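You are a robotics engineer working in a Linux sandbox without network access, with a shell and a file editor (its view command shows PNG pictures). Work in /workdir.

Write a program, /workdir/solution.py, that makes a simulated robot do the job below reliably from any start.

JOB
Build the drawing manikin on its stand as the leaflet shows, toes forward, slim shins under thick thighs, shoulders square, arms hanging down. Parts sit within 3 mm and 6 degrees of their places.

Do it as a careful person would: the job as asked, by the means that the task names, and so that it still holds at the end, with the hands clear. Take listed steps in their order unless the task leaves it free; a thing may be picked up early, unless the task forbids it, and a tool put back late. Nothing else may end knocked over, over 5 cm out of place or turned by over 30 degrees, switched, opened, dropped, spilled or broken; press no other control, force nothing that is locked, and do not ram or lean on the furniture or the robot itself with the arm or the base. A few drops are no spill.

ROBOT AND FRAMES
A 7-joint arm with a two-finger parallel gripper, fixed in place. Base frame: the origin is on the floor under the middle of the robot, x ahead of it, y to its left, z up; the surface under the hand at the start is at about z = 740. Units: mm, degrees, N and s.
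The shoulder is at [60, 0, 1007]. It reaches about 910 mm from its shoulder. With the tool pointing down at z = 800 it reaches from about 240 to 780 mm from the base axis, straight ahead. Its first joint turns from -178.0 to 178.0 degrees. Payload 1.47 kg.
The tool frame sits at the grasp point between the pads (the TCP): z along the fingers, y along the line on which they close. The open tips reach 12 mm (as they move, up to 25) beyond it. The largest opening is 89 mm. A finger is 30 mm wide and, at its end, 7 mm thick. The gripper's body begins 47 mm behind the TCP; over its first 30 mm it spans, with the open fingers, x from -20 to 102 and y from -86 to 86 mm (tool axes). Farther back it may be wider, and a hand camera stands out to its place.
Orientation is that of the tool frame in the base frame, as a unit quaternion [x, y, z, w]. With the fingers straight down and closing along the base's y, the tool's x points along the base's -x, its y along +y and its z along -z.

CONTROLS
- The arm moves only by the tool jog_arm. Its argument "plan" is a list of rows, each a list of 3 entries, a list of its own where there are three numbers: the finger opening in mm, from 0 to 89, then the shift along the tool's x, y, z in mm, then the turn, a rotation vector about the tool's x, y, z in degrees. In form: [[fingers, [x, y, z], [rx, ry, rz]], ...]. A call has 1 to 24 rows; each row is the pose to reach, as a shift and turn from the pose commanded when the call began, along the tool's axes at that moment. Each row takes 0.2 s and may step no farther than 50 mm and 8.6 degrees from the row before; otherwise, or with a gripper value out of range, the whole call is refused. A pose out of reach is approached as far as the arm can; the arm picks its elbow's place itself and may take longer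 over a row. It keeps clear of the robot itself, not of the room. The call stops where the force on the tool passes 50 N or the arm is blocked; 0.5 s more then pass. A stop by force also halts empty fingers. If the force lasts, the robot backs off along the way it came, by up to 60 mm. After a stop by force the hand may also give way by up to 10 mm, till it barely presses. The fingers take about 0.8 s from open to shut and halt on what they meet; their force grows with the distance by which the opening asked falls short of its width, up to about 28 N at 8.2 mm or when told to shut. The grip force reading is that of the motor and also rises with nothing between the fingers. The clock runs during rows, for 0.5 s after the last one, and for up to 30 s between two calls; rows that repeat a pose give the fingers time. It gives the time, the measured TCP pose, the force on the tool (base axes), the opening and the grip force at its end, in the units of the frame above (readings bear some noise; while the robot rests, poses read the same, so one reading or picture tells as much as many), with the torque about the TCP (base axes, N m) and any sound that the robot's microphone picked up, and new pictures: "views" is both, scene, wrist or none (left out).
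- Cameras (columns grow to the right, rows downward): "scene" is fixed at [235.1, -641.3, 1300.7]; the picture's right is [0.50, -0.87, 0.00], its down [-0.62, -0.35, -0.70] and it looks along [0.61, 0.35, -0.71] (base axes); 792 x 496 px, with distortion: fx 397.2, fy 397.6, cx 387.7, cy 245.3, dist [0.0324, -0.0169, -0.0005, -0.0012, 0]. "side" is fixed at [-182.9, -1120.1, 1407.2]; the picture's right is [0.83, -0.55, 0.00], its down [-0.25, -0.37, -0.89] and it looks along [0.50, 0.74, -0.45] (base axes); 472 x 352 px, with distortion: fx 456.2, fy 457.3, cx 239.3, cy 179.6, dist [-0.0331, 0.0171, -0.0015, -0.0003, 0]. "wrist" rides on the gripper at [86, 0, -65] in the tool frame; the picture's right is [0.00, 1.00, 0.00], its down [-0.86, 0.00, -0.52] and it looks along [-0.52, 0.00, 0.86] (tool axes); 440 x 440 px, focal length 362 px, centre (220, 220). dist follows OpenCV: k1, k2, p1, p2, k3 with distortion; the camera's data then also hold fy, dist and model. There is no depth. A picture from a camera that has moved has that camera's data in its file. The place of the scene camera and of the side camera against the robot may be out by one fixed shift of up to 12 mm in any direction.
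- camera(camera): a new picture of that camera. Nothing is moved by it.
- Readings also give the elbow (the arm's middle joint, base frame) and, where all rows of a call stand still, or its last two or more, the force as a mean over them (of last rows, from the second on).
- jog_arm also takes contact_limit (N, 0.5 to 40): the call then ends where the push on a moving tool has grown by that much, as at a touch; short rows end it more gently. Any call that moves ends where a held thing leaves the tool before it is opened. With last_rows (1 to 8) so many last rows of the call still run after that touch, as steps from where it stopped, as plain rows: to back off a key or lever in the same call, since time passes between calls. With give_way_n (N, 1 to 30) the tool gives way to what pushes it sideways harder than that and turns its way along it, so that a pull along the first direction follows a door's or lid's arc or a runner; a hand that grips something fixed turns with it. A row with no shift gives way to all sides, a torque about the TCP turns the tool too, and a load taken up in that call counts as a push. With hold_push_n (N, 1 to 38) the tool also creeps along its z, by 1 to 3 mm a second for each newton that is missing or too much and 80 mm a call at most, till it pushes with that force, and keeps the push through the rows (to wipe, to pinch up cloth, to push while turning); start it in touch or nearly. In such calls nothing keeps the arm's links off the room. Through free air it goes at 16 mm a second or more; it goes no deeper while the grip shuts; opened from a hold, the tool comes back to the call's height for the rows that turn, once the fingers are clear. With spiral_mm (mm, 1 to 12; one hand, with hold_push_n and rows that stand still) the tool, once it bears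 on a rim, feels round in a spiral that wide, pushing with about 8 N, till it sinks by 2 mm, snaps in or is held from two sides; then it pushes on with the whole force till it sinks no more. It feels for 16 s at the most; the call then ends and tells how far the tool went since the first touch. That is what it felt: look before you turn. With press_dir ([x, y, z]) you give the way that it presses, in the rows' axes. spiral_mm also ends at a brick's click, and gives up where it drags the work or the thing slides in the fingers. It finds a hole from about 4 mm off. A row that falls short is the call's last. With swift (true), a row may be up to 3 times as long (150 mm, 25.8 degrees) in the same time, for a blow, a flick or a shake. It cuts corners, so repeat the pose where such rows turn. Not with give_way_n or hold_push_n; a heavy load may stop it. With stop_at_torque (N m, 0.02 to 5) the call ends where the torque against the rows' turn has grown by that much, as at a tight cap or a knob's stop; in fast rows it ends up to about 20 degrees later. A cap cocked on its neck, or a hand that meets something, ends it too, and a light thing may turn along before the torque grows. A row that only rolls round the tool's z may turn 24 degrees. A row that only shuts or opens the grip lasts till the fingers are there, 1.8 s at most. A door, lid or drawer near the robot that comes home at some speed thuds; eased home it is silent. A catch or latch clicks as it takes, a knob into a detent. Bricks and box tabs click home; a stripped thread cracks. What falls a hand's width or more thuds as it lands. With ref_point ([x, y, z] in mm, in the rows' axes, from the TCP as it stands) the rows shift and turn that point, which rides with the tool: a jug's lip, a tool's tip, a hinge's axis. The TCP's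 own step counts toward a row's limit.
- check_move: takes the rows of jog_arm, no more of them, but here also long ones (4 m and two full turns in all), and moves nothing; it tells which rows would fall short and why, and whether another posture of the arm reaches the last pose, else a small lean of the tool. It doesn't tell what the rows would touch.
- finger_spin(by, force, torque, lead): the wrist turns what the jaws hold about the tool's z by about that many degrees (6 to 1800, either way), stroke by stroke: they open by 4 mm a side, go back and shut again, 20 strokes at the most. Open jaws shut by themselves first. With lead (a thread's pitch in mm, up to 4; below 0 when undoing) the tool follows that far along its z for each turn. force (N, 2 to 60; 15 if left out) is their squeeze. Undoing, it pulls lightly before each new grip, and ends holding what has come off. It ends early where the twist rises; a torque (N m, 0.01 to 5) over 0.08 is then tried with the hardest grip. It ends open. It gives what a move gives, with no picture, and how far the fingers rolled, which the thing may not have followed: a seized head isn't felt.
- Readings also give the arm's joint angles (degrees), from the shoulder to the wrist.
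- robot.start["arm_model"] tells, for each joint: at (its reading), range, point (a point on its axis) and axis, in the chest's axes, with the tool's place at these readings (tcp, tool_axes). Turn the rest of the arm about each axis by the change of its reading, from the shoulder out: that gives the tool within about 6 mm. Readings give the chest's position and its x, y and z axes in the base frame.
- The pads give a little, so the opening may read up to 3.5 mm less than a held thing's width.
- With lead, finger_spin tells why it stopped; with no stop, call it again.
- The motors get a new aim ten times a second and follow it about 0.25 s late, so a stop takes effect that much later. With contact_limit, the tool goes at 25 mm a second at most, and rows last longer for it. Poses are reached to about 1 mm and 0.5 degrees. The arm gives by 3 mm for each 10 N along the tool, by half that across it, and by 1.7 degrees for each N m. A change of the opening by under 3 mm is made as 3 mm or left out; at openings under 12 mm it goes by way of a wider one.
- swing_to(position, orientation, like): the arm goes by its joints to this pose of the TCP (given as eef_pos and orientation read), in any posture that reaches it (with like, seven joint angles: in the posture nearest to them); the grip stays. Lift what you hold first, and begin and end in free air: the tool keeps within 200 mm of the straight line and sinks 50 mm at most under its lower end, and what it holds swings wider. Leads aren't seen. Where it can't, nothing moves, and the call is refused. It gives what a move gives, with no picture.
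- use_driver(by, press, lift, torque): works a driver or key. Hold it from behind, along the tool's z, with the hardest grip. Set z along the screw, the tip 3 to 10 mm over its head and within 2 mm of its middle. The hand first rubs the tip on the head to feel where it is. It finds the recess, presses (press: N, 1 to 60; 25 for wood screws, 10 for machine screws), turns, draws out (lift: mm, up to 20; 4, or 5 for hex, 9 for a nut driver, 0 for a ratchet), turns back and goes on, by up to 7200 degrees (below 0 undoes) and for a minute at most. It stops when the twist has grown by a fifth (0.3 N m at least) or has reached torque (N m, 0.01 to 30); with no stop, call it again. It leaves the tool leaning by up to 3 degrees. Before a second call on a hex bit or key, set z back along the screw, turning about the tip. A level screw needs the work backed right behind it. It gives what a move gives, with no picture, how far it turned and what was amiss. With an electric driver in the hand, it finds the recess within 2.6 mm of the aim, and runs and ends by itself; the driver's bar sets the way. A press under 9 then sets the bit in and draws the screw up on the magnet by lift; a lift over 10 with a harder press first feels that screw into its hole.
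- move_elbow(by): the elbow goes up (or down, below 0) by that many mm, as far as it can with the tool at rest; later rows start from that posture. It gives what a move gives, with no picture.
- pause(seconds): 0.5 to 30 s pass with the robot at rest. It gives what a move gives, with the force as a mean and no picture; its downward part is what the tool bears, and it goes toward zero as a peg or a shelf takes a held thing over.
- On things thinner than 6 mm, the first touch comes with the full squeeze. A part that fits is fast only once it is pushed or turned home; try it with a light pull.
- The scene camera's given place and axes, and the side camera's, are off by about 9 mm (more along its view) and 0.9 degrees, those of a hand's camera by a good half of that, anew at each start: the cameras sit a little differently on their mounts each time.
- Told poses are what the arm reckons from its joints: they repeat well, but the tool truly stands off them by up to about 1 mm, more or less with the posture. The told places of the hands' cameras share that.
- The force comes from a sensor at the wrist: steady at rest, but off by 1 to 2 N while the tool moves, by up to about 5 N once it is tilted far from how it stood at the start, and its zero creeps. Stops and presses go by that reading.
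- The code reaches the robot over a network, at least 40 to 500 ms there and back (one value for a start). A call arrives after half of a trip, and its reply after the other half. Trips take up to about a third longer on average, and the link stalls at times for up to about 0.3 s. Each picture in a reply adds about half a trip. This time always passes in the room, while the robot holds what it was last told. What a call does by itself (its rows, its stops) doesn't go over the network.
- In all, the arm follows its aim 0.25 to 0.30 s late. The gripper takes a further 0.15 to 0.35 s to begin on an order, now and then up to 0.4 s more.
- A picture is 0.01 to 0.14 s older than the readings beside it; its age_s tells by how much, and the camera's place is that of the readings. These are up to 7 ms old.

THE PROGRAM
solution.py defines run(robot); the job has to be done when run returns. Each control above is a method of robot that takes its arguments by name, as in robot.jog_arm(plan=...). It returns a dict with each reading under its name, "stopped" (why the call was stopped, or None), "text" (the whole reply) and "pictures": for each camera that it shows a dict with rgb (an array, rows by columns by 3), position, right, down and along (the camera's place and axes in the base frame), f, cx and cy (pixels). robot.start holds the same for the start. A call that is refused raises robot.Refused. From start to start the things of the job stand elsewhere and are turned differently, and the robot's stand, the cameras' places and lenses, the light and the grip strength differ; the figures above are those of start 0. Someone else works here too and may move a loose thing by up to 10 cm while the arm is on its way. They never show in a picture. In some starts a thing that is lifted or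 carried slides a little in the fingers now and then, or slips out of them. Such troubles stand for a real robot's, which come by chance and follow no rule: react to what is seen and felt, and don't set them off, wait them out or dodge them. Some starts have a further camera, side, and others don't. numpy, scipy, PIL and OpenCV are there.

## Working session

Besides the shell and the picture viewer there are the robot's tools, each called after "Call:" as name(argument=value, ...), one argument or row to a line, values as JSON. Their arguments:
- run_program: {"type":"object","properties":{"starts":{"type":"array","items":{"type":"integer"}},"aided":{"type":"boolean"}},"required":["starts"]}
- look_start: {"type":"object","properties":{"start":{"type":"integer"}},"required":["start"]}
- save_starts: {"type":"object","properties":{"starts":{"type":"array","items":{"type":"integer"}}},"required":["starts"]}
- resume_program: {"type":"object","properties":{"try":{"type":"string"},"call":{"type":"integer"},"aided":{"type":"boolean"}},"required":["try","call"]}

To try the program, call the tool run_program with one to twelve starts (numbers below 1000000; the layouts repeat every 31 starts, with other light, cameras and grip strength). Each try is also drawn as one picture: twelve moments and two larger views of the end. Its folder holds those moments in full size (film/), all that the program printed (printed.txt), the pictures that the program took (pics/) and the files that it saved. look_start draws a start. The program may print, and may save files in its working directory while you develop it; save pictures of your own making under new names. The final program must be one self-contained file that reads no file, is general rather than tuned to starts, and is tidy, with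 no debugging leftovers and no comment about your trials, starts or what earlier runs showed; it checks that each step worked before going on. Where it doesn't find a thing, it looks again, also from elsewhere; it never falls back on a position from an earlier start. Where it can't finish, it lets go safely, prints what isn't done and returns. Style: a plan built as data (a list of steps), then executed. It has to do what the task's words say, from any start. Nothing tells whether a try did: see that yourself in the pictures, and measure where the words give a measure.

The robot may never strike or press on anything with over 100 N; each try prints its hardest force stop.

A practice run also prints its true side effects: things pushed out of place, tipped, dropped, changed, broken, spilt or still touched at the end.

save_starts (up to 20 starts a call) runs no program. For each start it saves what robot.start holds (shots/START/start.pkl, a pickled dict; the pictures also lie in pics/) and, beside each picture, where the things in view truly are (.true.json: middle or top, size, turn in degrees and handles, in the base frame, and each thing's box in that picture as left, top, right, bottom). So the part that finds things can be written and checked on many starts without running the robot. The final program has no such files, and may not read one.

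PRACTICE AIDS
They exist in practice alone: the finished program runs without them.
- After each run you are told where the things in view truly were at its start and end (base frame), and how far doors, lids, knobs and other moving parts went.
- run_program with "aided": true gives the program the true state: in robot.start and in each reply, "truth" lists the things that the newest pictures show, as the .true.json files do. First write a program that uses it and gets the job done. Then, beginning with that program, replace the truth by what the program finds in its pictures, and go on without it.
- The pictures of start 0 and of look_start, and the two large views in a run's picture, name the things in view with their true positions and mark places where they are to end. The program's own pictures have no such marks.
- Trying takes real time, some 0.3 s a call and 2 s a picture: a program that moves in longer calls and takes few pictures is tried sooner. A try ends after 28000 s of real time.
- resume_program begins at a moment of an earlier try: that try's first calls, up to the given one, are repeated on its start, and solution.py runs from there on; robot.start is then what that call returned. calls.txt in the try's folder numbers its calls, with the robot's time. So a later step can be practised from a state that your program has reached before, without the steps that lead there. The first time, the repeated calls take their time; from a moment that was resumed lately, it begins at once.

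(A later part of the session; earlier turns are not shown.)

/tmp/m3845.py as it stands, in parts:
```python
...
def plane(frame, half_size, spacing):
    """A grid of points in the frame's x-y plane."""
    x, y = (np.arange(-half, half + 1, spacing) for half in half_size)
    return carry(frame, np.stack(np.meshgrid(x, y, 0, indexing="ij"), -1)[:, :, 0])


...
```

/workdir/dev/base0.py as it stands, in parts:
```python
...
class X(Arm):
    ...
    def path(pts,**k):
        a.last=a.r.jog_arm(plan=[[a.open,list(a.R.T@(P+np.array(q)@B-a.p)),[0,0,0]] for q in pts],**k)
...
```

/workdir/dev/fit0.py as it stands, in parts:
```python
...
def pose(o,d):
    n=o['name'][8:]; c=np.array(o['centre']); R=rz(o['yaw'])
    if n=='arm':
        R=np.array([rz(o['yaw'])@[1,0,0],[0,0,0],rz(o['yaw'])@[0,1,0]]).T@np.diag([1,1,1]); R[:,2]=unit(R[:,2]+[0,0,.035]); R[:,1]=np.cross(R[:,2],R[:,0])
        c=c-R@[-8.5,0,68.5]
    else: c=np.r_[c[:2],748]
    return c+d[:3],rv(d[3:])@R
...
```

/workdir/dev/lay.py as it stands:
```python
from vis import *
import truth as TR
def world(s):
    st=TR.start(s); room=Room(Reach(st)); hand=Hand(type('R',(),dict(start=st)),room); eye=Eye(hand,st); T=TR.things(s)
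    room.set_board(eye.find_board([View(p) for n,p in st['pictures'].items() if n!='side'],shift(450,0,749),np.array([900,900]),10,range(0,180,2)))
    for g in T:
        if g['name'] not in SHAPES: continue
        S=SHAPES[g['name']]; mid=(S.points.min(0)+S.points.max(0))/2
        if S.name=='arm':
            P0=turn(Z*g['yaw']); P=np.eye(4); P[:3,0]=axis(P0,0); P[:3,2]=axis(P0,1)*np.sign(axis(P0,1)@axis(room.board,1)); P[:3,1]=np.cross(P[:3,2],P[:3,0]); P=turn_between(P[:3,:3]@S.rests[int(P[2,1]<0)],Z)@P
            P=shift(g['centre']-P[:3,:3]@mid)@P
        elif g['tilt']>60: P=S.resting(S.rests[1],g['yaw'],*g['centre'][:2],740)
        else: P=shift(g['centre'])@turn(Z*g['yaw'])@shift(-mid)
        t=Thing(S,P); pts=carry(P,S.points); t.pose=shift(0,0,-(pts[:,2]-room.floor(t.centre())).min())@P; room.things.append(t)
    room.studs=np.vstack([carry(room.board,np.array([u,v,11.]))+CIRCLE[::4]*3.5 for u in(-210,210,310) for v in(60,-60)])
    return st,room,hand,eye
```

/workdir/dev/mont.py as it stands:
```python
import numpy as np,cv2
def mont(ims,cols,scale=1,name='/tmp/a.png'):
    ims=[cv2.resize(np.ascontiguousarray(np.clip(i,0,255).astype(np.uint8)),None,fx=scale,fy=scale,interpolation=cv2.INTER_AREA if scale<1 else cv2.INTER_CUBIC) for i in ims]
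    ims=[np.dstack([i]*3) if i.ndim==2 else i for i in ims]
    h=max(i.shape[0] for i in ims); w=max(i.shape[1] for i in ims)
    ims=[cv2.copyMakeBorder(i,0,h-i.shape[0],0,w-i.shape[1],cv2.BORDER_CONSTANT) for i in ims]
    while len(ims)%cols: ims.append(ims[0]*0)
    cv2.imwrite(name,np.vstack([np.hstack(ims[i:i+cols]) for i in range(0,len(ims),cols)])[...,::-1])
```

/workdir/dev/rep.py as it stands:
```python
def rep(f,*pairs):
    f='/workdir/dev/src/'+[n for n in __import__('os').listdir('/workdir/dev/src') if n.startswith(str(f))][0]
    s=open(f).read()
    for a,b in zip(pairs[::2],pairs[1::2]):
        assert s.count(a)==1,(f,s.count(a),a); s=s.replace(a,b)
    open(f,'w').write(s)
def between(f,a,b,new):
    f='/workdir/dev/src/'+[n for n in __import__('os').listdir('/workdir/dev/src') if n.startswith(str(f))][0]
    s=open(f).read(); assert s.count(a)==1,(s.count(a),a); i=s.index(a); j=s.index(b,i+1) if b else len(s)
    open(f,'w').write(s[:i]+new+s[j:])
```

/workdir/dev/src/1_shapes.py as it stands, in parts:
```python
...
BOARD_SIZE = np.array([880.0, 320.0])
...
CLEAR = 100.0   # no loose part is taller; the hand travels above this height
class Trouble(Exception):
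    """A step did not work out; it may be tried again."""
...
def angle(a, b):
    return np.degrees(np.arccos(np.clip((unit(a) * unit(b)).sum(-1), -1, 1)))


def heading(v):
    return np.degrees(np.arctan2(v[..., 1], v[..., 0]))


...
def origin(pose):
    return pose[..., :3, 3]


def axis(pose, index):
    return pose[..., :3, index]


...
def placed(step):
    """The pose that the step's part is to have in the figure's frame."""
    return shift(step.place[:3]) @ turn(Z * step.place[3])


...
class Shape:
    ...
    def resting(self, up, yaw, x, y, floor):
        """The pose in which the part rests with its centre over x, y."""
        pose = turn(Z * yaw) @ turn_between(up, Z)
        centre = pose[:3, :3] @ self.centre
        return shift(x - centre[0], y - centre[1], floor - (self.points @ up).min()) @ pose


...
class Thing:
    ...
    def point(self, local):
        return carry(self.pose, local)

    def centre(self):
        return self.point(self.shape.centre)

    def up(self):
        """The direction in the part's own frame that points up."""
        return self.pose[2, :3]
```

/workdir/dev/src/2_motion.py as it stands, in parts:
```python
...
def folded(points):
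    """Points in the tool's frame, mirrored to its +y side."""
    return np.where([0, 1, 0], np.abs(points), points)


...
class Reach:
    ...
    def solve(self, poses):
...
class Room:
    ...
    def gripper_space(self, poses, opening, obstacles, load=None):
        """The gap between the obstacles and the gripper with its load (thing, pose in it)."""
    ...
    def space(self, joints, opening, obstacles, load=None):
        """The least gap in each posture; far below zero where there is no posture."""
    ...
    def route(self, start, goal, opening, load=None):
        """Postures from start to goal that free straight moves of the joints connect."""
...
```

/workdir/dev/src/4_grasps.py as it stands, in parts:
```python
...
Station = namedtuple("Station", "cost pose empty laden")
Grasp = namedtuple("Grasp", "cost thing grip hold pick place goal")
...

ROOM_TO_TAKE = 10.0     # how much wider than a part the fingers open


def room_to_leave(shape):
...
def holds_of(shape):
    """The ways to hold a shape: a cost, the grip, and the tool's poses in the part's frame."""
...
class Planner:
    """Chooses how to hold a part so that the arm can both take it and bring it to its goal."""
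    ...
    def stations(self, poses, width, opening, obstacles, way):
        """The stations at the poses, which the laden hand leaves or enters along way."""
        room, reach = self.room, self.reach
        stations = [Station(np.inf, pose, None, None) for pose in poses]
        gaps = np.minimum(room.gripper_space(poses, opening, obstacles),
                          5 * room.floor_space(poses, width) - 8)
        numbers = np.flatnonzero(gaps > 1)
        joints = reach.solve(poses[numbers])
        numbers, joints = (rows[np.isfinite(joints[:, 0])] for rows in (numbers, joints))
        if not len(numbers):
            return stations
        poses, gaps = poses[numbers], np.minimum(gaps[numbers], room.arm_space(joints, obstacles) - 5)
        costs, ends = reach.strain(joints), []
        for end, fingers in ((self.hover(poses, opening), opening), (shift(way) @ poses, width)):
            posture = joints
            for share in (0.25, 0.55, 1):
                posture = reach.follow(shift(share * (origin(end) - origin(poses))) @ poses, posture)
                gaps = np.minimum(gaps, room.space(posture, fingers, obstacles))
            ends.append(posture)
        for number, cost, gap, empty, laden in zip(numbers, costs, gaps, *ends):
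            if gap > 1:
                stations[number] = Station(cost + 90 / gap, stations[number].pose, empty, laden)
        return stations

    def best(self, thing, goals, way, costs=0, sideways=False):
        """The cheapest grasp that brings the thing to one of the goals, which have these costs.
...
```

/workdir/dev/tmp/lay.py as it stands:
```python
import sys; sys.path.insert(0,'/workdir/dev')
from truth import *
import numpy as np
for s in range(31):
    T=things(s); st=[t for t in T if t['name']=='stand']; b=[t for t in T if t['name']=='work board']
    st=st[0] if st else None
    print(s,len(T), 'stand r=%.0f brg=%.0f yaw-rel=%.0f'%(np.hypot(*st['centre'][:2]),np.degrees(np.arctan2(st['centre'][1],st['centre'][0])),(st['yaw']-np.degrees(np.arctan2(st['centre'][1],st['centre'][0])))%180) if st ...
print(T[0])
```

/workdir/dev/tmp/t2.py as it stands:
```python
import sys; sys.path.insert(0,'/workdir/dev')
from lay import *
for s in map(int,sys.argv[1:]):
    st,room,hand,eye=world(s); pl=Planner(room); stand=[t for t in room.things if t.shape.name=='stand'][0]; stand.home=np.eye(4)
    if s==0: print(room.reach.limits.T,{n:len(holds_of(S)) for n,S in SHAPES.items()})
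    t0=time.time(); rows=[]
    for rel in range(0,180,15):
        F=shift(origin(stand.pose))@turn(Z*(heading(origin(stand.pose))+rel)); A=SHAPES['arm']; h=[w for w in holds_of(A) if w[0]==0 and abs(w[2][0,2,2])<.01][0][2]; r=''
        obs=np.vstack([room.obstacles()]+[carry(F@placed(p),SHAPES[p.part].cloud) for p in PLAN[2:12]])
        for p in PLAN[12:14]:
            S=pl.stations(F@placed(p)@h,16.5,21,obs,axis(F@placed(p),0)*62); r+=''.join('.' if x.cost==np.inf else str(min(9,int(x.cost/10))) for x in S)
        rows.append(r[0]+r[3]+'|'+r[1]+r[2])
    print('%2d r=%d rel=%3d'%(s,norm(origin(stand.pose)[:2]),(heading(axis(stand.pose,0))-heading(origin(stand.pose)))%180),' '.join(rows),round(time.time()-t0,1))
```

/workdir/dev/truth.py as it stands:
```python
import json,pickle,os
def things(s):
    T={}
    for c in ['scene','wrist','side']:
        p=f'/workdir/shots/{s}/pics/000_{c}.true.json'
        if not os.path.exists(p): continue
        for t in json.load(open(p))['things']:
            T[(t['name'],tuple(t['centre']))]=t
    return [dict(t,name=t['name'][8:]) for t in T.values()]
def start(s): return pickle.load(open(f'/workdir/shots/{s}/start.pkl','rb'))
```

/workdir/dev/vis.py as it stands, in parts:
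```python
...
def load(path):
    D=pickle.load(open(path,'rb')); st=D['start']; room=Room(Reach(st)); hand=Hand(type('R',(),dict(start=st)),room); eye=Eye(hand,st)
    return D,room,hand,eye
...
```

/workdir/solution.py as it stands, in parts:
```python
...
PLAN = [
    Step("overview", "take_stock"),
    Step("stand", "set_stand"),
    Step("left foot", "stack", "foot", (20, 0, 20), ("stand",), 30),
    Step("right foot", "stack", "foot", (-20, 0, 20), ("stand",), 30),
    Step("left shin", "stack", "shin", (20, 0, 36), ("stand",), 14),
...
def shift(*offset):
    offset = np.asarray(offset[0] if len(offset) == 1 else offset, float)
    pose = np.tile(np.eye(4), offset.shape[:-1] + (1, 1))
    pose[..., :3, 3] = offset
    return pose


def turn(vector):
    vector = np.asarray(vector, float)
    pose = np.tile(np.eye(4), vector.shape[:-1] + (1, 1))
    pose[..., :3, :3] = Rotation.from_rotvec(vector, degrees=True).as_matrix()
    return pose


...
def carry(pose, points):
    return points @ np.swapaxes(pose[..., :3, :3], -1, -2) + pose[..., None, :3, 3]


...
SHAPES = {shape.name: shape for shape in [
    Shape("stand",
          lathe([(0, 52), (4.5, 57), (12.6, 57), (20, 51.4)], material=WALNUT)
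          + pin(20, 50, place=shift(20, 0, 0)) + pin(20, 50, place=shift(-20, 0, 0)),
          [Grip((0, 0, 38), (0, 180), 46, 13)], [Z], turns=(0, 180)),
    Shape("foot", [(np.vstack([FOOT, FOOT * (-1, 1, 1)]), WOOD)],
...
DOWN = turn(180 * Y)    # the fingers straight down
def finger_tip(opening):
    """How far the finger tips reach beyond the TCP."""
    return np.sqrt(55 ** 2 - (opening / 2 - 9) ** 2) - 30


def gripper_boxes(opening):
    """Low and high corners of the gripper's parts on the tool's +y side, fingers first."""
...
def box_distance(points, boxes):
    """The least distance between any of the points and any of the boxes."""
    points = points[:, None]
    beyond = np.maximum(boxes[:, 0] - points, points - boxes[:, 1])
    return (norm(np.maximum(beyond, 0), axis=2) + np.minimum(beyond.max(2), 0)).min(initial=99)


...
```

```bash
cd /workdir/dev; cat > tmp/t3.py <<'E'
import sys; sys.path.insert(0,'/workdir/dev')
from vis import *
obs={p.name:carry(placed(p),SHAPES[p.part].cloud) for p in PLAN[2:12]}
for d in (0,15,25,30):
  for pitch in (60,75,90,105,120):
    for z in (73,):
        G=placed(PLAN[12])@shift(0,0,z)@turn(Z*(d-90))@DOWN@turn(Y*pitch)@shift(0,0,4-finger_tip(16.5))
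        for op in (16.5,21):
            print(d,pitch,z,op,{n:[round(float(box_distance(folded(carry(inv(G),o)),b[None])),1) for b in gripper_boxes(op)[:4]] for n,o in obs.items() if n in('hips','waist ball','chest')})
E
python tmp/t3.py; grep -n "Rd\b" /workdir/runs/013_start0/solution.py | tail -5; tail -32 /workdir/runs/013_start0/solution.py
```

```text
0 60 73 16.5 {'hips': [2.5, 8.1, 20.7, 33.6], 'waist ball': [10.0, 5.1, 17.4, 30.9], 'chest': [0.2, -2.0, 4.9, 14.0]}
0 60 73 21 {'hips': [0.4, 8.1, 20.5, 33.6], 'waist ball': [7.7, 2.9, 17.2, 30.9], 'chest': [-1.6, -2.4, 4.4, 14.0]}
0 75 73 16.5 {'hips': [2.1, 5.9, 22.4, 35.5], 'waist ball': [10.0, 5.1, 16.2, 29.7], 'chest': [0.7, -1.3, 11.2, 22.8]}
0 75 73 21 {'hips': [-0.2, 5.9, 22.4, 35.5], 'waist ball': [7.7, 2.9, 16.0, 29.7], 'chest': [-0.2, -1.7, 10.9, 22.8]}
0 90 73 16.5 {'hips': [2.1, 4.3, 17.6, 29.9], 'waist ball': [10.0, 4.9, 16.0, 29.5], 'chest': [1.7, 0.1, 16.4, 29.0]}
0 90 73 21 {'hips': [-0.2, 4.3, 17.6, 29.9], 'waist ball': [7.7, 2.7, 15.8, 29.5], 'chest': [0.7, 0.1, 16.4, 29.0]}
0 105 73 16.5 {'hips': [2.1, 1.9, 11.8, 21.7], 'waist ball': [10.0, 4.7, 14.5, 28.0], 'chest': [1.2, 2.0, 19.7, 33.3]}
0 105 73 21 {'hips': [-0.2, 1.5, 11.6, 21.7], 'waist ball': [7.7, 2.7, 14.3, 28.0], 'chest': [0.7, 0.9, 19.7, 33.3]}
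0 120 73 16.5 {'hips': [-0.2, -0.1, 4.8, 13.5], 'waist ball': [10.0, 4.2, 14.0, 27.5], 'chest': [2.0, 3.9, 23.7, 37.1]}
0 120 73 21 {'hips': [-0.3, -1.3, 4.4, 13.5], 'waist ball': [7.7, 2.0, 13.8, 27.5], 'chest': [0.9, 2.5, 23.7, 37.1]}
15 60 73 16.5 {'hips': [4.6, 10.7, 30.4, 43.3], 'waist ball': [9.1, 7.8, 26.6, 40.1], 'chest': [0.9, 0.2, 14.0, 23.4]}
15 60 73 21 {'hips': [3.2, 10.1, 30.3, 43.3], 'waist ball': [6.9, 6.4, 26.2, 40.1], 'chest': [-0.2, -0.2, 14.0, 23.4]}
15 75 73 16.5 {'hips': [2.9, 8.0, 30.8, 44.6], 'waist ball': [9.3, 8.1, 26.4, 39.9], 'chest': [1.7, 2.2, 20.5, 32.3]}
15 75 73 21 {'hips': [1.4, 7.5, 30.8, 44.6], 'waist ball': [7.1, 6.7, 26.1, 39.9], 'chest': [0.1, 0.6, 20.5, 32.3]}
15 90 73 16.5 {'hips': [1.5, 5.5, 26.3, 38.6], 'waist ball': [9.4, 8.4, 26.6, 40.1], 'chest': [1.7, 3.5, 25.3, 38.7]}
15 90 73 21 {'hips': [0.3, 5.3, 26.3, 38.6], 'waist ball': [7.3, 6.8, 26.2, 40.1], 'chest': [0.7, 2.9, 25.3, 38.7]}
15 105 73 16.5 {'hips': [1.2, 3.6, 20.3, 30.9], 'waist ball': [9.2, 7.1, 24.7, 38.2], 'chest': [1.8, 5.7, 28.8, 42.8]}
15 105 73 21 {'hips': [-0.8, 3.4, 20.3, 30.9], 'waist ball': [7.0, 5.4, 24.4, 38.2], 'chest': [1.3, 5.1, 28.8, 42.8]}
15 120 73 16.5 {'hips': [1.2, 2.0, 12.6, 22.6], 'waist ball': [8.7, 6.2, 23.2, 36.7], 'chest': [4.2, 8.0, 31.5, 45.5]}
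15 120 73 21 {'hips': [-0.8, 1.6, 12.6, 22.7], 'waist ball': [6.5, 4.1, 22.8, 36.7], 'chest': [2.7, 7.2, 31.5, 45.5]}
25 60 73 16.5 {'hips': [6.8, 13.6, 36.7, 49.4], 'waist ball': [8.9, 10.7, 32.0, 46.0], 'chest': [0.7, 3.0, 19.3, 28.6]}
25 60 73 21 {'hips': [5.9, 13.3, 36.7, 49.4], 'waist ball': [7.0, 9.4, 32.0, 46.0], 'chest': [-1.0, 2.2, 19.3, 28.6]}
25 75 73 16.5 {'hips': [4.0, 11.0, 35.8, 49.3], 'waist ball': [9.6, 11.4, 32.5, 46.5], 'chest': [1.6, 5.0, 25.8, 37.6]}
25 75 73 21 {'hips': [2.4, 10.7, 35.8, 49.4], 'waist ball': [8.0, 10.0, 32.5, 46.5], 'chest': [0.6, 4.6, 25.8, 37.7]}
25 90 73 16.5 {'hips': [2.2, 8.4, 31.0, 43.1], 'waist ball': [10.0, 11.7, 32.9, 46.9], 'chest': [1.8, 7.3, 30.6, 44.2]}
25 90 73 21 {'hips': [1.1, 8.1, 31.1, 43.1], 'waist ball': [8.1, 10.4, 32.9, 46.9], 'chest': [1.4, 7.0, 30.7, 44.2]}
25 105 73 16.5 {'hips': [0.4, 5.8, 24.7, 35.7], 'waist ball': [8.8, 10.0, 30.8, 44.8], 'chest': [3.7, 9.5, 34.3, 48.3]}
25 105 73 21 {'hips': [-0.3, 5.7, 24.7, 35.8], 'waist ball': [6.9, 8.7, 30.8, 44.8], 'chest': [2.2, 9.1, 34.3, 48.3]}
25 120 73 16.5 {'hips': [0.5, 3.8, 17.3, 27.4], 'waist ball': [7.6, 8.0, 28.6, 42.6], 'chest': [5.9, 11.4, 36.4, 50.4]}
25 120 73 21 {'hips': [-0.3, 3.6, 17.3, 27.4], 'waist ball': [5.6, 6.7, 28.6, 42.6], 'chest': [4.5, 11.1, 36.4, 50.4]}
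30 60 73 16.5 {'hips': [7.9, 15.2, 39.7, 52.4], 'waist ball': [9.1, 12.2, 34.6, 48.6], 'chest': [0.5, 4.4, 21.6, 30.9]}
30 60 73 21 {'hips': [7.2, 15.0, 39.7, 52.4], 'waist ball': [7.6, 11.1, 34.6, 48.6], 'chest': [-0.7, 4.0, 21.6, 30.9]}
30 75 73 16.5 {'hips': [4.8, 12.7, 38.0, 51.3], 'waist ball': [10.2, 13.0, 35.4, 49.4], 'chest': [2.3, 6.8, 28.2, 39.9]}
30 75 73 21 {'hips': [3.7, 12.6, 38.0, 51.3], 'waist ball': [8.9, 12.0, 35.4, 49.4], 'chest': [0.3, 6.6, 28.2, 39.9]}
30 90 73 16.5 {'hips': [2.9, 10.0, 33.1, 45.0], 'waist ball': [10.4, 13.5, 35.9, 49.9], 'chest': [2.1, 9.2, 33.2, 46.5]}
30 90 73 21 {'hips': [1.9, 10.0, 33.1, 45.0], 'waist ball': [8.8, 12.5, 35.9, 49.9], 'chest': [1.8, 9.0, 33.2, 46.5]}
30 105 73 16.5 {'hips': [0.9, 7.4, 26.5, 37.7], 'waist ball': [9.0, 11.7, 33.7, 47.7], 'chest': [4.5, 11.4, 36.7, 50.7]}
30 105 73 21 {'hips': [-0.5, 7.3, 26.5, 37.7], 'waist ball': [7.5, 10.5, 33.7, 47.7], 'chest': [3.5, 11.2, 36.7, 50.7]}
30 120 73 16.5 {'hips': [0.8, 5.0, 19.3, 29.4], 'waist ball': [7.3, 9.4, 31.2, 45.2], 'chest': [6.9, 13.1, 38.6, 52.6]}
30 120 73 21 {'hips': [-0.2, 4.9, 19.3, 29.4], 'waist ball': [5.3, 8.3, 31.2, 45.2], 'chest': [5.6, 12.9, 38.6, 52.6]}
119:        Rd=Rg@Ra.T@Rp
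120:        P=C+e*42.4+[0,0,285.5-127+73]+Rd@rel
121:        print(Rd,P)
122:        a.swing(P+e*160,Rd); print(a.last['joint angles']); a.snap('o160')
124:            a.move(P+e*d,Rd,step=20); a.settle(P+e*d,Rd); a.snap(f'o{d}'); print(d,a.p-P-e*d)
    g=src+[0,0,gz+tip(w)]+Rp@[gx,0,0]
    a.open=w+14; a.over(g+[0,0,60],Rp,z); a.snap(name+' pre'); a.move(g+[0,0,3],Rp,step=20); a.settle(g,Rp); pass
    rel=Rp.T@(a.p-src)
    a.jog([0,0,0],0); a.show('grip'); a.jog([0,0,40],n=2); a.snap(name+' held')
    P=dst+Rd@rel
    a.over(P+[0,0,8],Rd,z); a.snap(name+' over')
    for o in [(0,0)]+[(1.7*np.cos(t),1.7*np.sin(t)) for t in np.arange(6)*np.pi/3]:
        a.settle(P+[*o,2.5],Rd,.5,2); b=a.p-P; a.jog([0,0,-8],n=6,contact_limit=4); a.show(f'touch {b} -> {a.p-P}')
        if (a.p-P)[2]<-3.5: break
    else: raise RuntimeError
    a.jog([0,0,-depth-2-(a.p-P)[2]],n=12,contact_limit=4); a.show(f'seat {a.p-P}'); a.snap(name+' seated'); a.truth(name,'stand')
    a.jog([0,0,0],w+8); a.jog([0,0,70],n=4); a.snap(name+' after'); a.truth(name,'stand')
def run(robot):
    a=X(robot); a.open=40
    try:
        ax=unit([1,.023,.03]); yaw=181.3
        g=np.array([383.4,-517.4,755.4])+ax*73
        Rp=down(yaw); tp=tip(16); G=np.r_[g[:2],752.5+tp]
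        a.open=30; a.over(G+[0,0,60],Rp,1130); a.snap('pre'); a.move(G+[0,0,3],Rp,step=20); a.settle(G,Rp); a.snap('pre2')
        rel=Rp.T@(a.p-g); print(rel)
        a.jog([0,0,0],0); a.show('grip'); a.snap('gripped'); a.jog([0,0,120],n=5); a.snap('held'); a.truth('arm')
        Ra=np.array([rv(-15*ax)@[.023,-1,0],[0,0,0],ax]).T; Ra[:,0]=unit(Ra[:,0]-ax*(ax@Ra[:,0])); Ra[:,1]=np.cross(Ra[:,2],Ra[:,0]); print(Ra)
        C=np.array([457.2,-174.4,749])+OFF; e=rz(94)@[-1,0,0]
        Rg=np.array([e,np.cross([0,0,1],e),[0,0,1]]).T
        Rd=Rg@Ra.T@Rp
        P=C+e*42.4+[0,0,285.5-127+73]+Rd@rel
        print(Rd,P)
        a.swing(P+e*160,Rd); print(a.last['joint angles']); a.snap('o160')
        for d in (100,60,40,25,19):
            a.move(P+e*d,Rd,step=20); a.settle(P+e*d,Rd); a.snap(f'o{d}'); print(d,a.p-P-e*d)
        a.truth('arm','chest'); a.snap('side','side')
    finally: a.save()
```

```bash
cd /workdir/dev; cat > tmp/e1.py <<'E'
import sys; sys.path.insert(0,'/workdir/dev')
from rep import *
rep(4,'''        """The stations at the poses, which the laden hand leaves or enters along way."""
        room, reach = self.room, self.reach
''','''        """The stations at the poses, which the laden hand leaves or enters along way.

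        Coming from the side, the inner finger may just brush the waist.
        """
        room, reach, brush = self.room, self.reach, 0 if way[2] > 20 else 3
''','np.minimum(room.gripper_space(poses, opening, obstacles),','np.minimum(room.gripper_space(poses, opening, obstacles) + brush,',
'room.space(posture, fingers, obstacles))','room.space(posture, fingers, obstacles) + brush)')
E
python tmp/e1.py; export OMP_NUM_THREADS=1; python tmp/t2.py 0 11 22 18 26 27 19 3 9 29 2 21 1 13
```

```text
[[-168. -109. -168.    4. -168.  -88. -168.]
 [ 168.  111.  168.  174.  168.  171.  168.]] {'stand': 74, 'foot': 405, 'shin': 135, 'thigh': 135, 'hips': 255, 'waist ball': 135, 'chest': 270, 'head': 135, 'arm': 45}
 0 r=490 rel=115 33|.3 .3|.3 .3|3. .3|3. ..|3. ..|3. ..|.. ..|.3 ..|.3 ..|.3 3.|53 3.|33 3.1
11 r=373 rel= 11 33|33 33|33 33|3. .3|3. .3|3. .4|4. ..|.. ..|.. 4.|.4 3.|.3 33|.3 33|.3 2.9
22 r=377 rel= 56 33|33 33|33 33|3. .3|3. .4|3. ..|4. ..|.. ..|.. 4.|.4 3.|.3 33|.3 33|.3 2.8
18 r=401 rel= 12 33|33 33|33 33|3. .3|3. .3|3. ..|4. ..|.. ..|.. 4.|.3 3.|.3 3.|.3 33|.3 2.9
26 r=421 rel= 27 33|33 .3|33 .3|3. .3|3. .3|3. ..|.. ..|.. ..|.. 3.|.3 3.|.3 3.|.3 3.|33 2.8
27 r=440 rel= 82 33|.3 .3|33 .3|3. .3|3. ..|3. ..|.. ..|.. ..|.4 ..|.3 3.|.3 3.|.3 3.|33 3.0
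19 r=483 rel= 31 33|33 .3|33 .3|33 .3|3. ..|3. ..|3. ..|.. ..|.3 ..|.3 3.|.3 3.|.3 3.|33 2.9
 3 r=526 rel= 59 .3|.3 .3|33 .3|33 ..|3. ..|3. ..|3. ..|.. ..|.3 ..|.3 ..|.3 3.|33 3.|3. 2.5
 9 r=538 rel=178 .3|.3 .3|.3 .3|33 ..|3. ..|3. ..|3. ..|.4 ..|.3 ..|.3 ..|.3 ..|33 3.|33 2.4
29 r=579 rel= 12 .3|.3 .3|.3 .3|33 ..|33 ..|3. ..|3. ..|44 ..|.3 ..|.3 ..|43 ..|33 3.|33 2.7
 2 r=625 rel=144 .3|.3 .3|.3 ..|.3 ..|33 ..|3. ..|3. ..|44 ..|.3 ..|.3 ..|33 ..|33 3.|3. 2.6
21 r=665 rel= 62 .3|.3 .3|.3 ..|.3 ..|33 ..|3. ..|34 ..|44 ..|43 ..|43 ..|43 ..|33 3.|3. 2.5
 1 r=700 rel=  9 .3|.3 .3|.3 ..|.3 ..|33 ..|3. ..|33 ..|44 ..|33 ..|33 ..|33 ..|3. ..|3. 2.4
13 r=689 rel= 94 .3|.3 .3|.3 ..|.3 ..|33 ..|3. ..|33 ..|44 ..|33 ..|33 ..|43 ..|3. ..|3. 2.5
```

```bash
cd /workdir/dev; cat > tmp/t4.py <<'E'
import sys; sys.path.insert(0,'/workdir/dev')
from lay import *
st,room,hand,eye=world(0); R=room.reach
for seeds in ([(0, 70), (80, 80), (-80, 80), (0, -50)],[(0, 70), (80, 80), (-80, 80), (140,90),(-140,90),(0, -50)]):
  R.WRISTS=seeds
  for pitch in (90,75):
    print(seeds,pitch)
    for r in (350,400,450,500,550,600,650,700,740):
        H=np.arange(0,181,10); P=shift(r,0,980)@turn(np.outer(H+180,Z))@DOWN@turn(Y*pitch); q=R.solve(P)
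        print(r,' '.join('    .   ' if np.isnan(j[0]) else '%4d/%-3d'%(j[4],j[5]) for j in q[:13]), np.round(np.nanmax(q[:,3])))
E
python tmp/t4.py; python - <<'E'
import pickle,numpy as np
m=pickle.load(open('/workdir/shots/0/start.pkl','rb'))['arm_model']; print(m)
E
```

```text
[(0, 70), (80, 80), (-80, 80), (0, -50)] 90
350     .        .        .        .        .      74/99    67/102   61/105   56/109   51/112   46/116   41/121   36/125 169.0
400     .        .        .        .      93/87    83/93    75/98    68/102   62/107   56/111   51/116   46/121   41/127 171.0
450     .        .        .     115/74   101/83    90/89    81/95    73/100   67/105   61/111   55/116   50/122   45/129 171.0
500     .        .     138/65   121/72   107/80    95/86    86/92    77/98    70/104   64/110   59/117   55/124   51/131 166.0
550     .        .     141/64   125/70   111/77    99/83    89/90    81/96    74/103   68/110   63/117   60/126   57/135 156.0
600    0/-85  -18/-84  143/62   128/68   114/74   102/81    92/88    84/95    77/102   71/110   67/118   66/128     .    147.0
650    0/-79  -18/-78  145/60   129/65   116/72   104/78    94/86    86/93    79/101   75/110   73/120     .        .    137.0
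700    0/-73  -18/-72  145/57   130/62   116/69   105/76    95/84    88/92    82/101   79/110     .        .        .    126.0
740    0/-68  -18/-67  145/54   130/60   117/66   105/74    96/82    89/91    84/100     .        .        .        .    117.0
[(0, 70), (80, 80), (-80, 80), (0, -50)] 75
350     .        .        .        .    -102/-76   70/88    64/92    58/96    53/100   48/104   43/108   38/112   33/116 169.0
400     .        .        .     -80/-73   87/70    78/80    70/86    64/92    58/97    52/102   47/107   41/112   36/117 171.0
450     .     150/26   125/37   107/52    94/65    84/74    75/82    68/89    61/95    55/101   50/107   45/113   40/119 170.0
500    0/-67  153/30   131/39   113/50    99/61    88/71    79/79    71/86    64/93    58/100   53/107   48/114   43/122 171.0
550    0/-63  155/32   134/39   116/49   102/59    91/68    81/76    73/84    66/92    60/100   55/108   51/117   47/126 162.0
600    0/-59  156/32   135/38   118/47   104/57    93/66    83/75    75/83    68/92    63/100   58/110   55/120     .    152.0
650    0/-55  156/30   135/37   118/45   105/55    93/64    84/73    76/82    70/92    65/101   61/112     .        .    142.0
700    0/-50  155/28   134/35   118/43   104/53    93/62    84/72    77/82    71/92    67/103     .        .        .    131.0
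740    0/-46  154/26   133/33   116/41   103/51    92/61    84/71    77/82    72/93      .        .        .        .    122.0
[(0, 70), (80, 80), (-80, 80), (140, 90), (-140, 90), (0, -50)] 90
350     .        .        .        .        .      74/99    67/102   61/105   56/109   51/112   46/116   41/121   36/125 169.0
400     .        .        .        .      93/87    83/93    75/98    68/102   62/107   56/111   51/116   46/121   41/127 171.0
450     .        .        .     115/74   101/83    90/89    81/95    73/100   67/105   61/111   55/116   50/122   45/129 171.0
500     .        .     138/65   121/72   107/80    95/86    86/92    77/98    70/104   64/110   59/117   55/124   51/131 166.0
550     .        .     141/64   125/70   111/77    99/83    89/90    81/96    74/103   68/110   63/117   60/126   57/135 156.0
600    0/-85  -18/-84  143/62   128/68   114/74   102/81    92/88    84/95    77/102   71/110   67/118   66/128     .    147.0
650    0/-79  -18/-78  145/60   129/65   116/72   104/78    94/86    86/93    79/101   75/110   73/120     .        .    137.0
700    0/-73  -18/-72  145/57   130/62   116/69   105/76    95/84    88/92    82/101   79/110     .        .        .    126.0
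740    0/-68  -18/-67  145/54   130/60   117/66   105/74    96/82    89/91    84/100     .        .        .        .    117.0
[(0, 70), (80, 80), (-80, 80), (140, 90), (-140, 90), (0, -50)] 75
350     .        .        .        .    -102/-76   70/88    64/92    58/96    53/100   48/104   43/108   38/112   33/116 169.0
400     .        .        .     -80/-73   87/70    78/80    70/86    64/92    58/97    52/102   47/107   41/112   36/117 171.0
450     .     150/26   125/37   107/52    94/65    84/74    75/82    68/89    61/95    55/101   50/107   45/113   40/119 170.0
500    0/-67  153/30   131/39   113/50    99/61    88/71    79/79    71/86    64/93    58/100   53/107   48/114   43/122 171.0
550    0/-63  155/32   134/39   116/49   102/59    91/68    81/76    73/84    66/92    60/100   55/108   51/117   47/126 162.0
600    0/-59  156/32   135/38   118/47   104/57    93/66    83/75    75/83    68/92    63/100   58/110   55/120     .    152.0
650    0/-55  156/30   135/37   118/45   105/55    93/64    84/73    76/82    70/92    65/101   61/112     .        .    142.0
700    0/-50  155/28   134/35   118/43   104/53    93/62    84/72    77/82    71/92    67/103     .        .        .    131.0
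740    0/-46  154/26   133/33   116/41   103/51    92/61    84/71    77/82    72/93      .        .        .        .    122.0
{'at': [-42.46, -15.28, 23.99, 124.84, 6.59, 69.21, 158.44], 'range': [[-175.0, 175.0], [-116.0, 118.0], [-175.0, 175.0], [-3.0, 181.0], [-175.0, 175.0], [-95.0, 178.0], [-175.0, 175.0]], 'point': [[60.0, 0.0, 0.0], [60.0, 0.0, 0.0], [3.0, 52.1, 282.6], [51.6, 36.6, 295.3], [378.1, -82.9, 246.3], [378.1, -82.9, 246.3], [449.0, -110.8, 149.4]], 'axis': [[0.0, 0.0, 1.0], [0.675, 0.7378, 0.0], [-0.1944, 0.1779, 0.9647], [0.3274, 0.9388, -0.1071], [0.87, -0.3438, -0.3534], [0.3676, 0.93, 0.0002], [0.0016, -0.0003, -1.0]], 'slides': [False, False, False, False, False, False, False], 'tcp': [449.2, -110.9, -0.4], 'tool_axes': [[-1.0, 0.0, -0.0016], [0.0, 1.0, -0.0003], [0.0016, -0.0003, -1.0]]}
```

```bash
cd /workdir/runs; for d in 003_start4 005_start0 006_start0 007_start0 008_start0 009_start0 ; do grep -l "stand" $d/printed.txt; done; ls; grep -n -i -B2 -A12 "45\.9" */printed.txt | cut -c1-260 | head -40
```

```text
005_start0/printed.txt
007_start0/printed.txt
008_start0/printed.txt
009_start0/printed.txt
003_start4
005_start0
006_start0
007_start0
008_start0
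009_start0
010_start0
011_start0
012_start0
013_start0
014_start0
015_start0
016_start0
017_start0
018_start0
019_start0
019_start4
020_start1
020_start13
020_start21
020_start3
020_start30
020_start4
020_start8
020_start9
009_start0/printed.txt-20-touch [-0.89 -3.02  2.3 ] -> [-0.49 -3.22 -0.6 ] t 141.1 p [ 442.9 -159.6  826.1] F [0.1, -0.3, 0.6] T [0.06, 0.05, 0.01] w 19.7 27.8 stopped in row 6: the force on the tool changed by as much as was asked; the commanded pose now lies
009_start0/printed.txt-21-touch [ 2.31 -2.62  2.4 ] -> [ 2.61 -2.52 -0.6 ] t 149.5 p [ 446.  -158.9  826.1] F [0.1, -0.3, 0.7] T [0.08, 0.04, 0.01] w 19.7 27.8 stopped in row 6: the force on the tool changed by as much as was asked; the commanded pose now lies
009_start0/printed.txt:22:touch [ 2.41 -0.42  2.7 ] -> [ 2.51 -1.02 -0.8 ] t 157.8 p [ 445.9 -157.4  825.9] F [-0.1, -0.1, 0.7] T [0.02, 0.0, 0.01] w 19.7 27.9 stopped in row 6: the force on the tool changed by as much as was asked; the commanded pose now lies
009_start0/printed.txt-23-Traceback (most recent call last):
009_start0/printed.txt-24-  File "<frozen runpy>", line 203, in _run_module_as_main
009_start0/printed.txt-25-  File "<frozen runpy>", line 88, in _run_code
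009_start0/printed.txt-27-    got = runpy.run_path("solution.py")["run"](Robot())
009_start0/printed.txt-28-  File "solution.py", line 114, in run
009_start0/printed.txt-29-    stack(a,'foot',B(404,-459)+rz(100)@[0,12.3,0],down(190),3,-12,20,S(21,50),down(184),30,940)
009_start0/printed.txt-30-    ~~~~~^^^^^^^^^^^^^^^^^^^^^^^^^^^^^^^^^^^^^^^^^^^^^^^^^^^^^^^^^^^^^^^^^^^^^^^^^^^^^^^^^^^^^^
009_start0/printed.txt-31-  File "solution.py", line 105, in stack
009_start0/printed.txt-32-    a.jog([0,0,-depth-2-(a.p-P)[2]],n=depth-4,contact_limit=3); a.show(f'seat {a.p-P}'); a.snap(name+' seated'); a.truth(name,'stand')
009_start0/printed.txt-33-    ~~~~~^^^^^^^^^^^^^^^^^^^^^^^^^^^^^^^^^^^^^^^^^^^^^^^^^^^^^
009_start0/printed.txt-34-  File "solution.py", line 82, in jog
--
011_start0/printed.txt:1:grip t 11.0 F [-0.4, 0.0, 0.5] w 45.9  
011_start0/printed.txt:2:w t 12.3 F [-0.1, -0.5, -0.1] w 45.9  
011_start0/printed.txt:3:lifted t 14.6 F [-0.2, -0.2, -1.7] w 45.9  
011_start0/printed.txt-4-   truth [('stand', [458.0, -177.0, 777.0], 94.0, 0)]
011_start0/printed.txt:5:turned t 17.9 F [0.2, -0.3, -1.4] w 45.9  
011_start0/printed.txt-6-   truth [('stand', [457.0, -178.0, 777.0], 14.0, 0)]
011_start0/printed.txt:7:down t 21.9 F [-0.7, -0.4, 0.2] w 45.9 stopped in row 6: the force on the tool  
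011_start0/printed.txt-8-   truth [('stand', [456.0, -268.0, 774.0], 13.0, 0)]grep: 003_start4/printed.txt: No such file or directory
```

```bash
cd /workdir/dev; cat >> src/4_grasps.py <<'E'

    def stand_turn(self, stand, arms):
        """By how much to turn the stand so that the hand can bring the arms from the side."""
        turns = np.arange(-100, 101, 5)
        figures = stand.pose @ turn(np.outer(turns, Z))
        spine = carry(stand.pose, np.outer(range(0, 360, 10), Z))
        obstacles = np.vstack([self.room.obstacles(), spine])
        cost, grip, holds = min(holds_of(SHAPES["arm"]), key=lambda way: way[0] + abs(way[2][0, 2, 2]))
        costs = np.empty((2, 2, len(turns)))
        for (side, step), (face, hold) in product(enumerate(arms), enumerate(holds)):
            goals = figures @ placed(step)
            stations = self.stations(goals @ hold, grip.width, grip.width, obstacles,
                                     axis(goals, 0) * (step.depth + STAND_OFF))
            costs[side, face ^ side] = np.minimum([station.cost for station in stations], 100)
        costs = gaussian_filter1d(costs, 1.2).sum(0)
        costs = costs.min(0) + 0.1 * costs.max(0) + np.abs(turns) / 10 + 5 * (turns != 0)
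        return min(turns[2:-2], key=dict(zip(turns, costs)).get)

    def twist(self, stand, degrees):
        """A grasp of the stand's pins with which the wrist can turn it that far."""
        obstacles = self.room.obstacles(but=[stand])
        poses = stand.pose @ turn(np.outer(np.linspace(0, degrees, 6), Z))
        for _, grip, holds in sorted(holds_of(stand.shape), key=lambda way: way[0] - way[2][0, 2, 2] * -99):
            for hold in holds:
                stations = self.stations(poses @ hold, grip.width, grip.width + ROOM_TO_TAKE, obstacles, 30 * Z)
                if (max(station.cost for station in stations) < np.inf
                        and np.abs(np.diff([station.laden for station in stations], axis=0)).max() < 45):
                    return Grasp(0, stand, grip, hold, stations[0], stations[-1], poses[-1])
        raise Trouble("the stand can't be turned")

    def parking(self, thing, up):
        """Poses on free spots of the board for a part that lay with up on top, and their costs."""
        room, shape = self.room, thing.shape
        spots = plane(room.board, BOARD_SIZE / 2 - 50, 25).reshape(-1, 3)
        gaps = KDTree(room.obstacles(but=[thing])[:, :2]).query(spots[:, :2])[0]
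        needed = 50 + norm(shape.points - shape.centre, axis=1).max()
        spot_costs = 2 * np.maximum(needed - gaps, 0) + np.abs(norm(spots[:, :2], axis=1) - 520) / 10
        rests = [(shape.rests[0], 0), (up, 100)] + [(rest, 50) for rest in shape.rests[1:]]
        goals, costs = [], []
        for _ in range(2):
            spot = spots[spot_costs.argmin()]
            for (rest, cost), yaw, drop in product(rests, range(0, 360, 45), (0, 10)):
                goals.append(shape.resting(rest, yaw, *spot[:2], spot[2] + drop))
                costs.append(spot_costs.min() + cost + 3 * drop)
            spot_costs[norm(spots - spot, axis=1) < 120] = np.inf
        return np.array(goals), np.array(costs)
E
cat > tmp/e1.py <<'E'
import sys; sys.path.insert(0,'/workdir/dev')
from rep import *
rep(4,'''ROOM_TO_TAKE = 10.0     # how much wider than a part the fingers open
''','''ROOM_TO_TAKE = 10.0     # how much wider than a part the fingers open
STAND_OFF = 42.0        # how far from its pin or hole a part is held for aiming
''',
'''        room, reach, brush = self.room, self.reach, 0 if way[2] > 20 else 3
        stations = [Station(np.inf, pose, None, None) for pose in poses]
''','''        room, reach, way = self.room, self.reach, np.broadcast_to(way, (len(poses), 3))
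        brush = 3 if norm(way[0, :2]) > 20 else 0
        stations = [Station(np.inf, pose, None, None) for pose in poses]
''','(shift(way) @ poses, width)','(shift(way[numbers]) @ poses, width)',
"key=lambda way: way[0] - way[2][0, 2, 2] * -99","key=lambda way: way[0] + 99 * way[2][0, 2, 2]")
E
python tmp/e1.py; cat > tmp/t2.py <<'E'
import sys; sys.path.insert(0,'/workdir/dev')
from lay import *
for s in map(int,sys.argv[1:]):
    st,room,hand,eye=world(s); pl=Planner(room); stand=[t for t in room.things if t.shape.name=='stand'][0]; stand.home=np.eye(4)
    t0=time.time(); d=pl.stand_turn(stand,PLAN[12:14]); out=[]
    if d: stand.pose=pl.twist(stand,d).goal
    if axis(stand.pose,1)@origin(stand.pose)<0: stand.pose=stand.pose@turn(Z*180)
    rel=(heading(axis(stand.pose,0))-heading(origin(stand.pose)))%180; q=hand.joints
    for p in PLAN[2:14]:
        S=SHAPES[p.part]; goal=stand.pose@placed(p); goals=goal@turn(np.outer(S.turns,Z)); t1=time.time(); note=''
        way=axis(goal,0)*(p.depth+STAND_OFF) if p.action=='hang' else Z*max(p.depth+STAND_OFF,CLEAR-p.place[2])
        C=[t for t in room.things if t.shape is S and t.home is None]
        for t in C:
            if S.round and t.up()[2]<.9: t.pose=t.pose@turn(Z*(heading(t.up())+90))
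        for n in range(3):
            g=min((pl.best(t,goals,way,sideways=p.action=='hang') for t in C),key=lambda g:g.cost)
            if g.cost<np.inf: break
            G,c=pl.parking(C[0],C[0].up()); g2=pl.best(C[0],G,CLEAR*Z,c); note+='R'
            if g2.cost==np.inf: break
            C[0].pose=g2.goal
        if g.cost==np.inf: out.append(f'{p.part[:2]}:FAIL{note}'); C[0].pose=goal; C[0].home=1; continue
        try:
            r1=room.route(q,g.pick.empty,g.grip.width+10); r2=room.route(g.pick.laden,g.place.laden,g.grip.width,(g.thing,inv(g.hold))); q=g.place.empty
        except Trouble: note+='NOROUTE'
        g.thing.pose=g.goal; g.thing.home=1; dt=time.time()-t1
        out.append(f'{p.part[:2]}{note}:{g.cost:.0f}/{angle(axis(g.pick.pose,2),-Z):.0f}/{angle(axis(g.place.pose,2),-Z):.0f}'+(f'({dt:.0f}s)' if dt>5 else ''))
    print('%2d r=%d turn %d rel %d'%(s,norm(origin(stand.pose)[:2]),d,rel),' '.join(out),round(time.time()-t0),flush=True)
E
export OMP_NUM_THREADS=1; (python tmp/t2.py $(seq 0 2 30) > /tmp/o1 2>&1 &  python tmp/t2.py $(seq 1 2 30) > /tmp/o2 2>&1; wait); cat /tmp/o1 /tmp/o2
```

```text
Still running in the background as job /tmp/bash_jobs.1000/b85866a469e0 (pid 4042).
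```

```bash
cat /tmp/o1 /tmp/o2
```

```text
 0 r=490 turn 50 rel 165 fo:42/0/0 fo:48/0/0 sh:6/0/0 sh:9/0/0 th:6/0/0 th:12/15/15 hi:19/0/0 wa:24/0/0 ch:8/0/0 he:20/15/15 ar:41/2/90 ar:41/2/90(14s) 41
 2 r=625 turn 0 rel 144 fo:37/0/0 fo:49/0/0 sh:6/0/0 sh:8/0/0 th:4/0/0 th:10/0/0 hi:19/0/0 wa:24/0/0 ch:35/15/15 he:11/15/15 ar:41/2/90 ar:41/2/90(13s) 35
 4 r=525 turn 50 rel 159 fo:37/0/0 fo:43/0/0 sh:5/0/0 sh:8/0/0 th:4/0/0 th:8/0/0 hi:19/0/0 wa:24/0/0 ch:7/0/0 he:56/16/60 ar:41/2/90 ar:41/2/90(8s) 32
 6 r=582 turn -30 rel 33 fo:37/0/0 fo:62/0/0 sh:6/0/0 sh:13/15/15 th:4/0/0 th:8/0/0 hi:19/0/0 wa:24/0/0 ch:8/0/0 he:6/0/0 ar:41/2/90 ar:41/2/90 24
 8 r=518 turn 20 rel 164 fo:37/0/0 fo:76/0/0 sh:5/0/0 sh:7/0/0 th:4/0/0 th:12/0/0 hi:24/0/0 wa:24/0/0 ch:5/0/0 he:6/0/0 ar:41/2/90 ar:41/2/90(11s) 31
10 r=621 turn -10 rel 149 fo:37/0/0 fo:52/0/0 sh:8/0/0 sh:12/15/15 th:5/0/0 th:17/15/15 hi:19/0/0 wa:24/0/0 ch:5/0/0 he:11/15/15 ar:41/2/90 ar:41/2/90(10s) 34
12 r=626 turn 25 rel 145 fo:37/0/0 fo:39/0/0 sh:5/0/0 sh:8/0/0 th:4/0/0 th:8/0/0 hi:19/0/0 wa:24/0/0 ch:5/0/0 he:11/15/15 ar:41/2/90 ar:41/2/90(6s) 27
14 r=389 turn 65 rel 0 fo:38/0/0 fo:46/0/0 sh:5/0/0 sh:7/0/0 th:5/0/0 th:9/0/0 hi:113/15/15 wa:24/0/0 ch:5/0/0 he:8/0/0 ar:41/2/90(10s) ar:41/2/90 27
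16 r=533 turn -55 rel 27 fo:37/0/0 fo:64/0/0 sh:5/0/0 sh:31/30/30 th:4/0/0 th:9/0/0 hi:24/0/0 wa:24/0/0 ch:8/0/0 he:6/0/0 ar:41/2/90(8s) ar:41/2/90 28
18 r=401 turn 0 rel 12 fo:37/0/0 fo:53/0/0 sh:6/0/0 sh:10/0/0 th:5/0/0 th:9/0/0 hi:19/0/0 wa:24/0/0 ch:5/0/0 he:12/0/0 ar:41/2/90(16s) ar:41/2/90 39
20 r=521 turn 65 rel 164 fo:37/0/0 fo:54/0/0 sh:5/0/0 sh:29/30/30 th:5/0/0 th:8/0/0 hi:19/0/0 wa:39/15/15(6s) ch:6/0/0 he:14/15/15 ar:41/2/90 ar:103/17/105(39s) 66
22 r=377 turn -45 rel 11 fo:39/0/0 fo:41/0/0 sh:5/0/0 sh:8/0/0 th:4/0/0 th:8/0/0 hi:19/0/0 wa:24/0/0 ch:5/0/0 he:7/0/0 ar:42/2/90(5s) ar:41/2/90 24
24 r=533 turn -10 rel 161 fo:37/0/0 fo:41/0/0 sh:6/0/0 sh:8/0/0 th:5/0/0 th:12/15/15 hi:19/0/0 wa:24/0/0(8s) ch:6/0/0 he:10/0/0 ar:41/2/90 ar:41/2/90(9s) 37
26 r=421 turn -30 rel 177 fo:37/0/0 fo:50/0/0 sh:5/0/0 sh:8/0/0 th:5/0/0 th:8/0/0 hi:87/15/15 wa:39/15/15(13s) ch:8/0/0 he:6/0/0 ar:41/2/90 ar:41/2/90(24s) 53
28 r=461 turn 70 rel 1 fo:37/0/0 fo:39/0/0 sh:5/0/0 sh:7/0/0 th:4/0/0 th:8/0/0 hi:19/0/0 wa:24/0/0 ch:16/0/0 he:7/0/0 ar:41/2/90(35s) ar:41/2/90 53
30 r=552 turn 20 rel 28 fo:64/15/15 fo:127/30/30 sh:5/0/0 sh:119/4/90 th:6/0/0 th:15/0/0 hi:FAILR wa:24/0/0(5s) ch:7/0/0 he:6/0/0 ar:41/2/90(28s) ar:FAILRRR 61
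 1 r=700 turn -80 rel 109 fo:37/0/0 fo:61/0/0 sh:6/0/0 sh:8/0/0 th:4/0/0 th:7/0/0 hi:36/15/15 wa:39/15/15(6s) ch:25/30/30 he:11/15/15 ar:243/32/120 ar:44/2/90(6s) 34
 3 r=526 turn -40 rel 19 fo:37/0/0 fo:39/0/0 sh:5/0/0 sh:9/0/0 th:4/0/0 th:8/0/0 hi:19/0/0 wa:24/0/0 ch:7/0/0 he:8/0/0 ar:41/2/90(14s) ar:FAILRRR 38
 5 r=588 turn 25 rel 35 fo:37/0/0 fo:39/0/0 sh:5/0/0 sh:8/0/0 th:4/0/0 th:8/0/0 hi:43/15/15 wa:24/0/0 ch:5/0/0 he:6/0/0 ar:41/2/90 ar:41/2/90 23
 7 r=447 turn 80 rel 2 fo:37/0/0 fo:39/0/0 sh:5/0/0 sh:12/0/0 th:4/0/0 th:8/0/0 hi:19/0/0 wa:24/0/0 ch:6/0/0 he:11/15/15 ar:41/2/90(20s) ar:41/2/90 41
 9 r=538 turn -15 rel 163 fo:37/0/0 fo:64/15/15 sh:6/0/0 sh:8/0/0 th:5/0/0 th:11/0/0 hi:19/0/0 wa:24/0/0 ch:7/0/0 he:6/0/0 ar:41/2/90 ar:41/2/90(12s) 32
11 r=373 turn 0 rel 11 fo:38/0/0 fo:76/0/0 sh:5/0/0 sh:8/0/0 th:5/0/0 th:8/0/0 hi:FAILR wa:39/15/15(12s) ch:6/0/0 he:11/0/0 ar:41/2/90(13s) ar:41/2/90 37
13 r=689 turn -15 rel 79 fo:37/0/0 fo:39/0/0 sh:5/0/0 sh:15/15/15 th:6/0/0 th:14/0/0 hi:19/0/0 wa:23/15/15 ch:72/15/15(6s) he:11/15/15 ar:FAILRRR ar:FAILRRR 41
15 r=629 turn 55 rel 148 fo:37/0/0 fo:39/0/0 sh:5/0/0 sh:12/15/15 th:5/0/0 th:8/0/0 hi:19/0/0 wa:24/0/0 ch:5/0/0 he:13/15/15 ar:41/2/90 ar:41/2/90(8s) 33
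17 r=552 turn 15 rel 29 fo:37/0/0 fo:41/0/0 sh:6/0/0 sh:11/0/0 th:4/0/0 th:8/0/0 hi:19/0/0 wa:24/0/0 ch:6/0/0 he:6/0/0 ar:41/2/90 ar:41/2/90 24
19 r=483 turn -25 rel 6 fo:37/0/0 fo:41/0/0 sh:6/0/0 sh:8/0/0 th:4/0/0 th:8/0/0 hi:19/0/0 wa:24/0/0 ch:9/0/0 he:6/0/0 ar:41/2/90(42s) ar:99/17/105 61
21 r=665 turn -15 rel 47 fo:46/0/0 fo:FAILR sh:5/0/0 sh:7/0/0 th:4/0/0 th:8/0/0 hi:19/0/0 wa:24/0/0 ch:64/30/30 he:11/15/15 ar:108/17/105 ar:41/2/90 24
23 r=541 turn 20 rel 162 fo:37/0/0(6s) fo:83/0/0 sh:5/0/0 sh:15/15/15 th:4/0/0 th:8/0/0 hi:19/0/0 wa:24/0/0 ch:6/0/0 he:6/0/0 ar:41/2/90 ar:41/2/90 30
25 r=422 turn 80 rel 2 fo:37/0/0 fo:86/15/15 sh:5/0/0 sh:8/0/0 th:4/0/0 th:8/0/0 hi:88/15/15 wa:24/0/0 ch:6/0/0 he:6/0/0 ar:41/2/90(12s) ar:41/2/90 31
27 r=440 turn -90 rel 172 fo:37/0/0 fo:41/0/0 sh:12/0/0 sh:16/15/15 th:5/0/0 th:11/0/0 hi:19/0/0 wa:33/0/0(7s) ch:68/15/15 he:6/0/0 ar:41/2/90 ar:41/2/90(27s) 58
29 r=579 turn 20 rel 32 fo:37/0/0 fo:39/0/0 sh:5/0/0 sh:7/0/0 th:4/0/0 th:35/15/15 hi:39/15/15 wa:24/0/0 ch:5/0/0 he:7/0/0 ar:41/2/90(38s) ar:FAILRRR 68
```

```bash
cd /workdir/dev; cat > tmp/t5.py <<'E'
import sys; sys.path.insert(0,'/workdir/dev')
from lay import *
from PIL import Image,ImageDraw
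ims=[]
for s in map(int,sys.argv[1:]):
    st,room,hand,eye=world(s); im=Image.new('RGB',(1000,420),'white'); d=ImageDraw.Draw(im); B=inv(room.board)
    f=lambda p:(carry(B,p)[...,:2]*(1,-1)+(500,210))
    d.rectangle([60,50,940,370],outline='green'); d.text((5,5),str(s),fill='black')
    for t in room.things:
        for p in f(carry(t.pose,t.shape.cloud)): d.point(tuple(p),fill='brown')
        d.text(tuple(f(t.centre())+(10,-30)),t.shape.name+' %d'%norm(t.centre()[:2]),fill='blue')
    for p in f(room.studs): d.ellipse([*(p-1),*(p+1)],fill='red')
    ims.append(np.array(im))
mont(ims,2,0.8)
E
python tmp/t5.py 30 11 3 13 21 29 14 26
```

```text
(no output)
```

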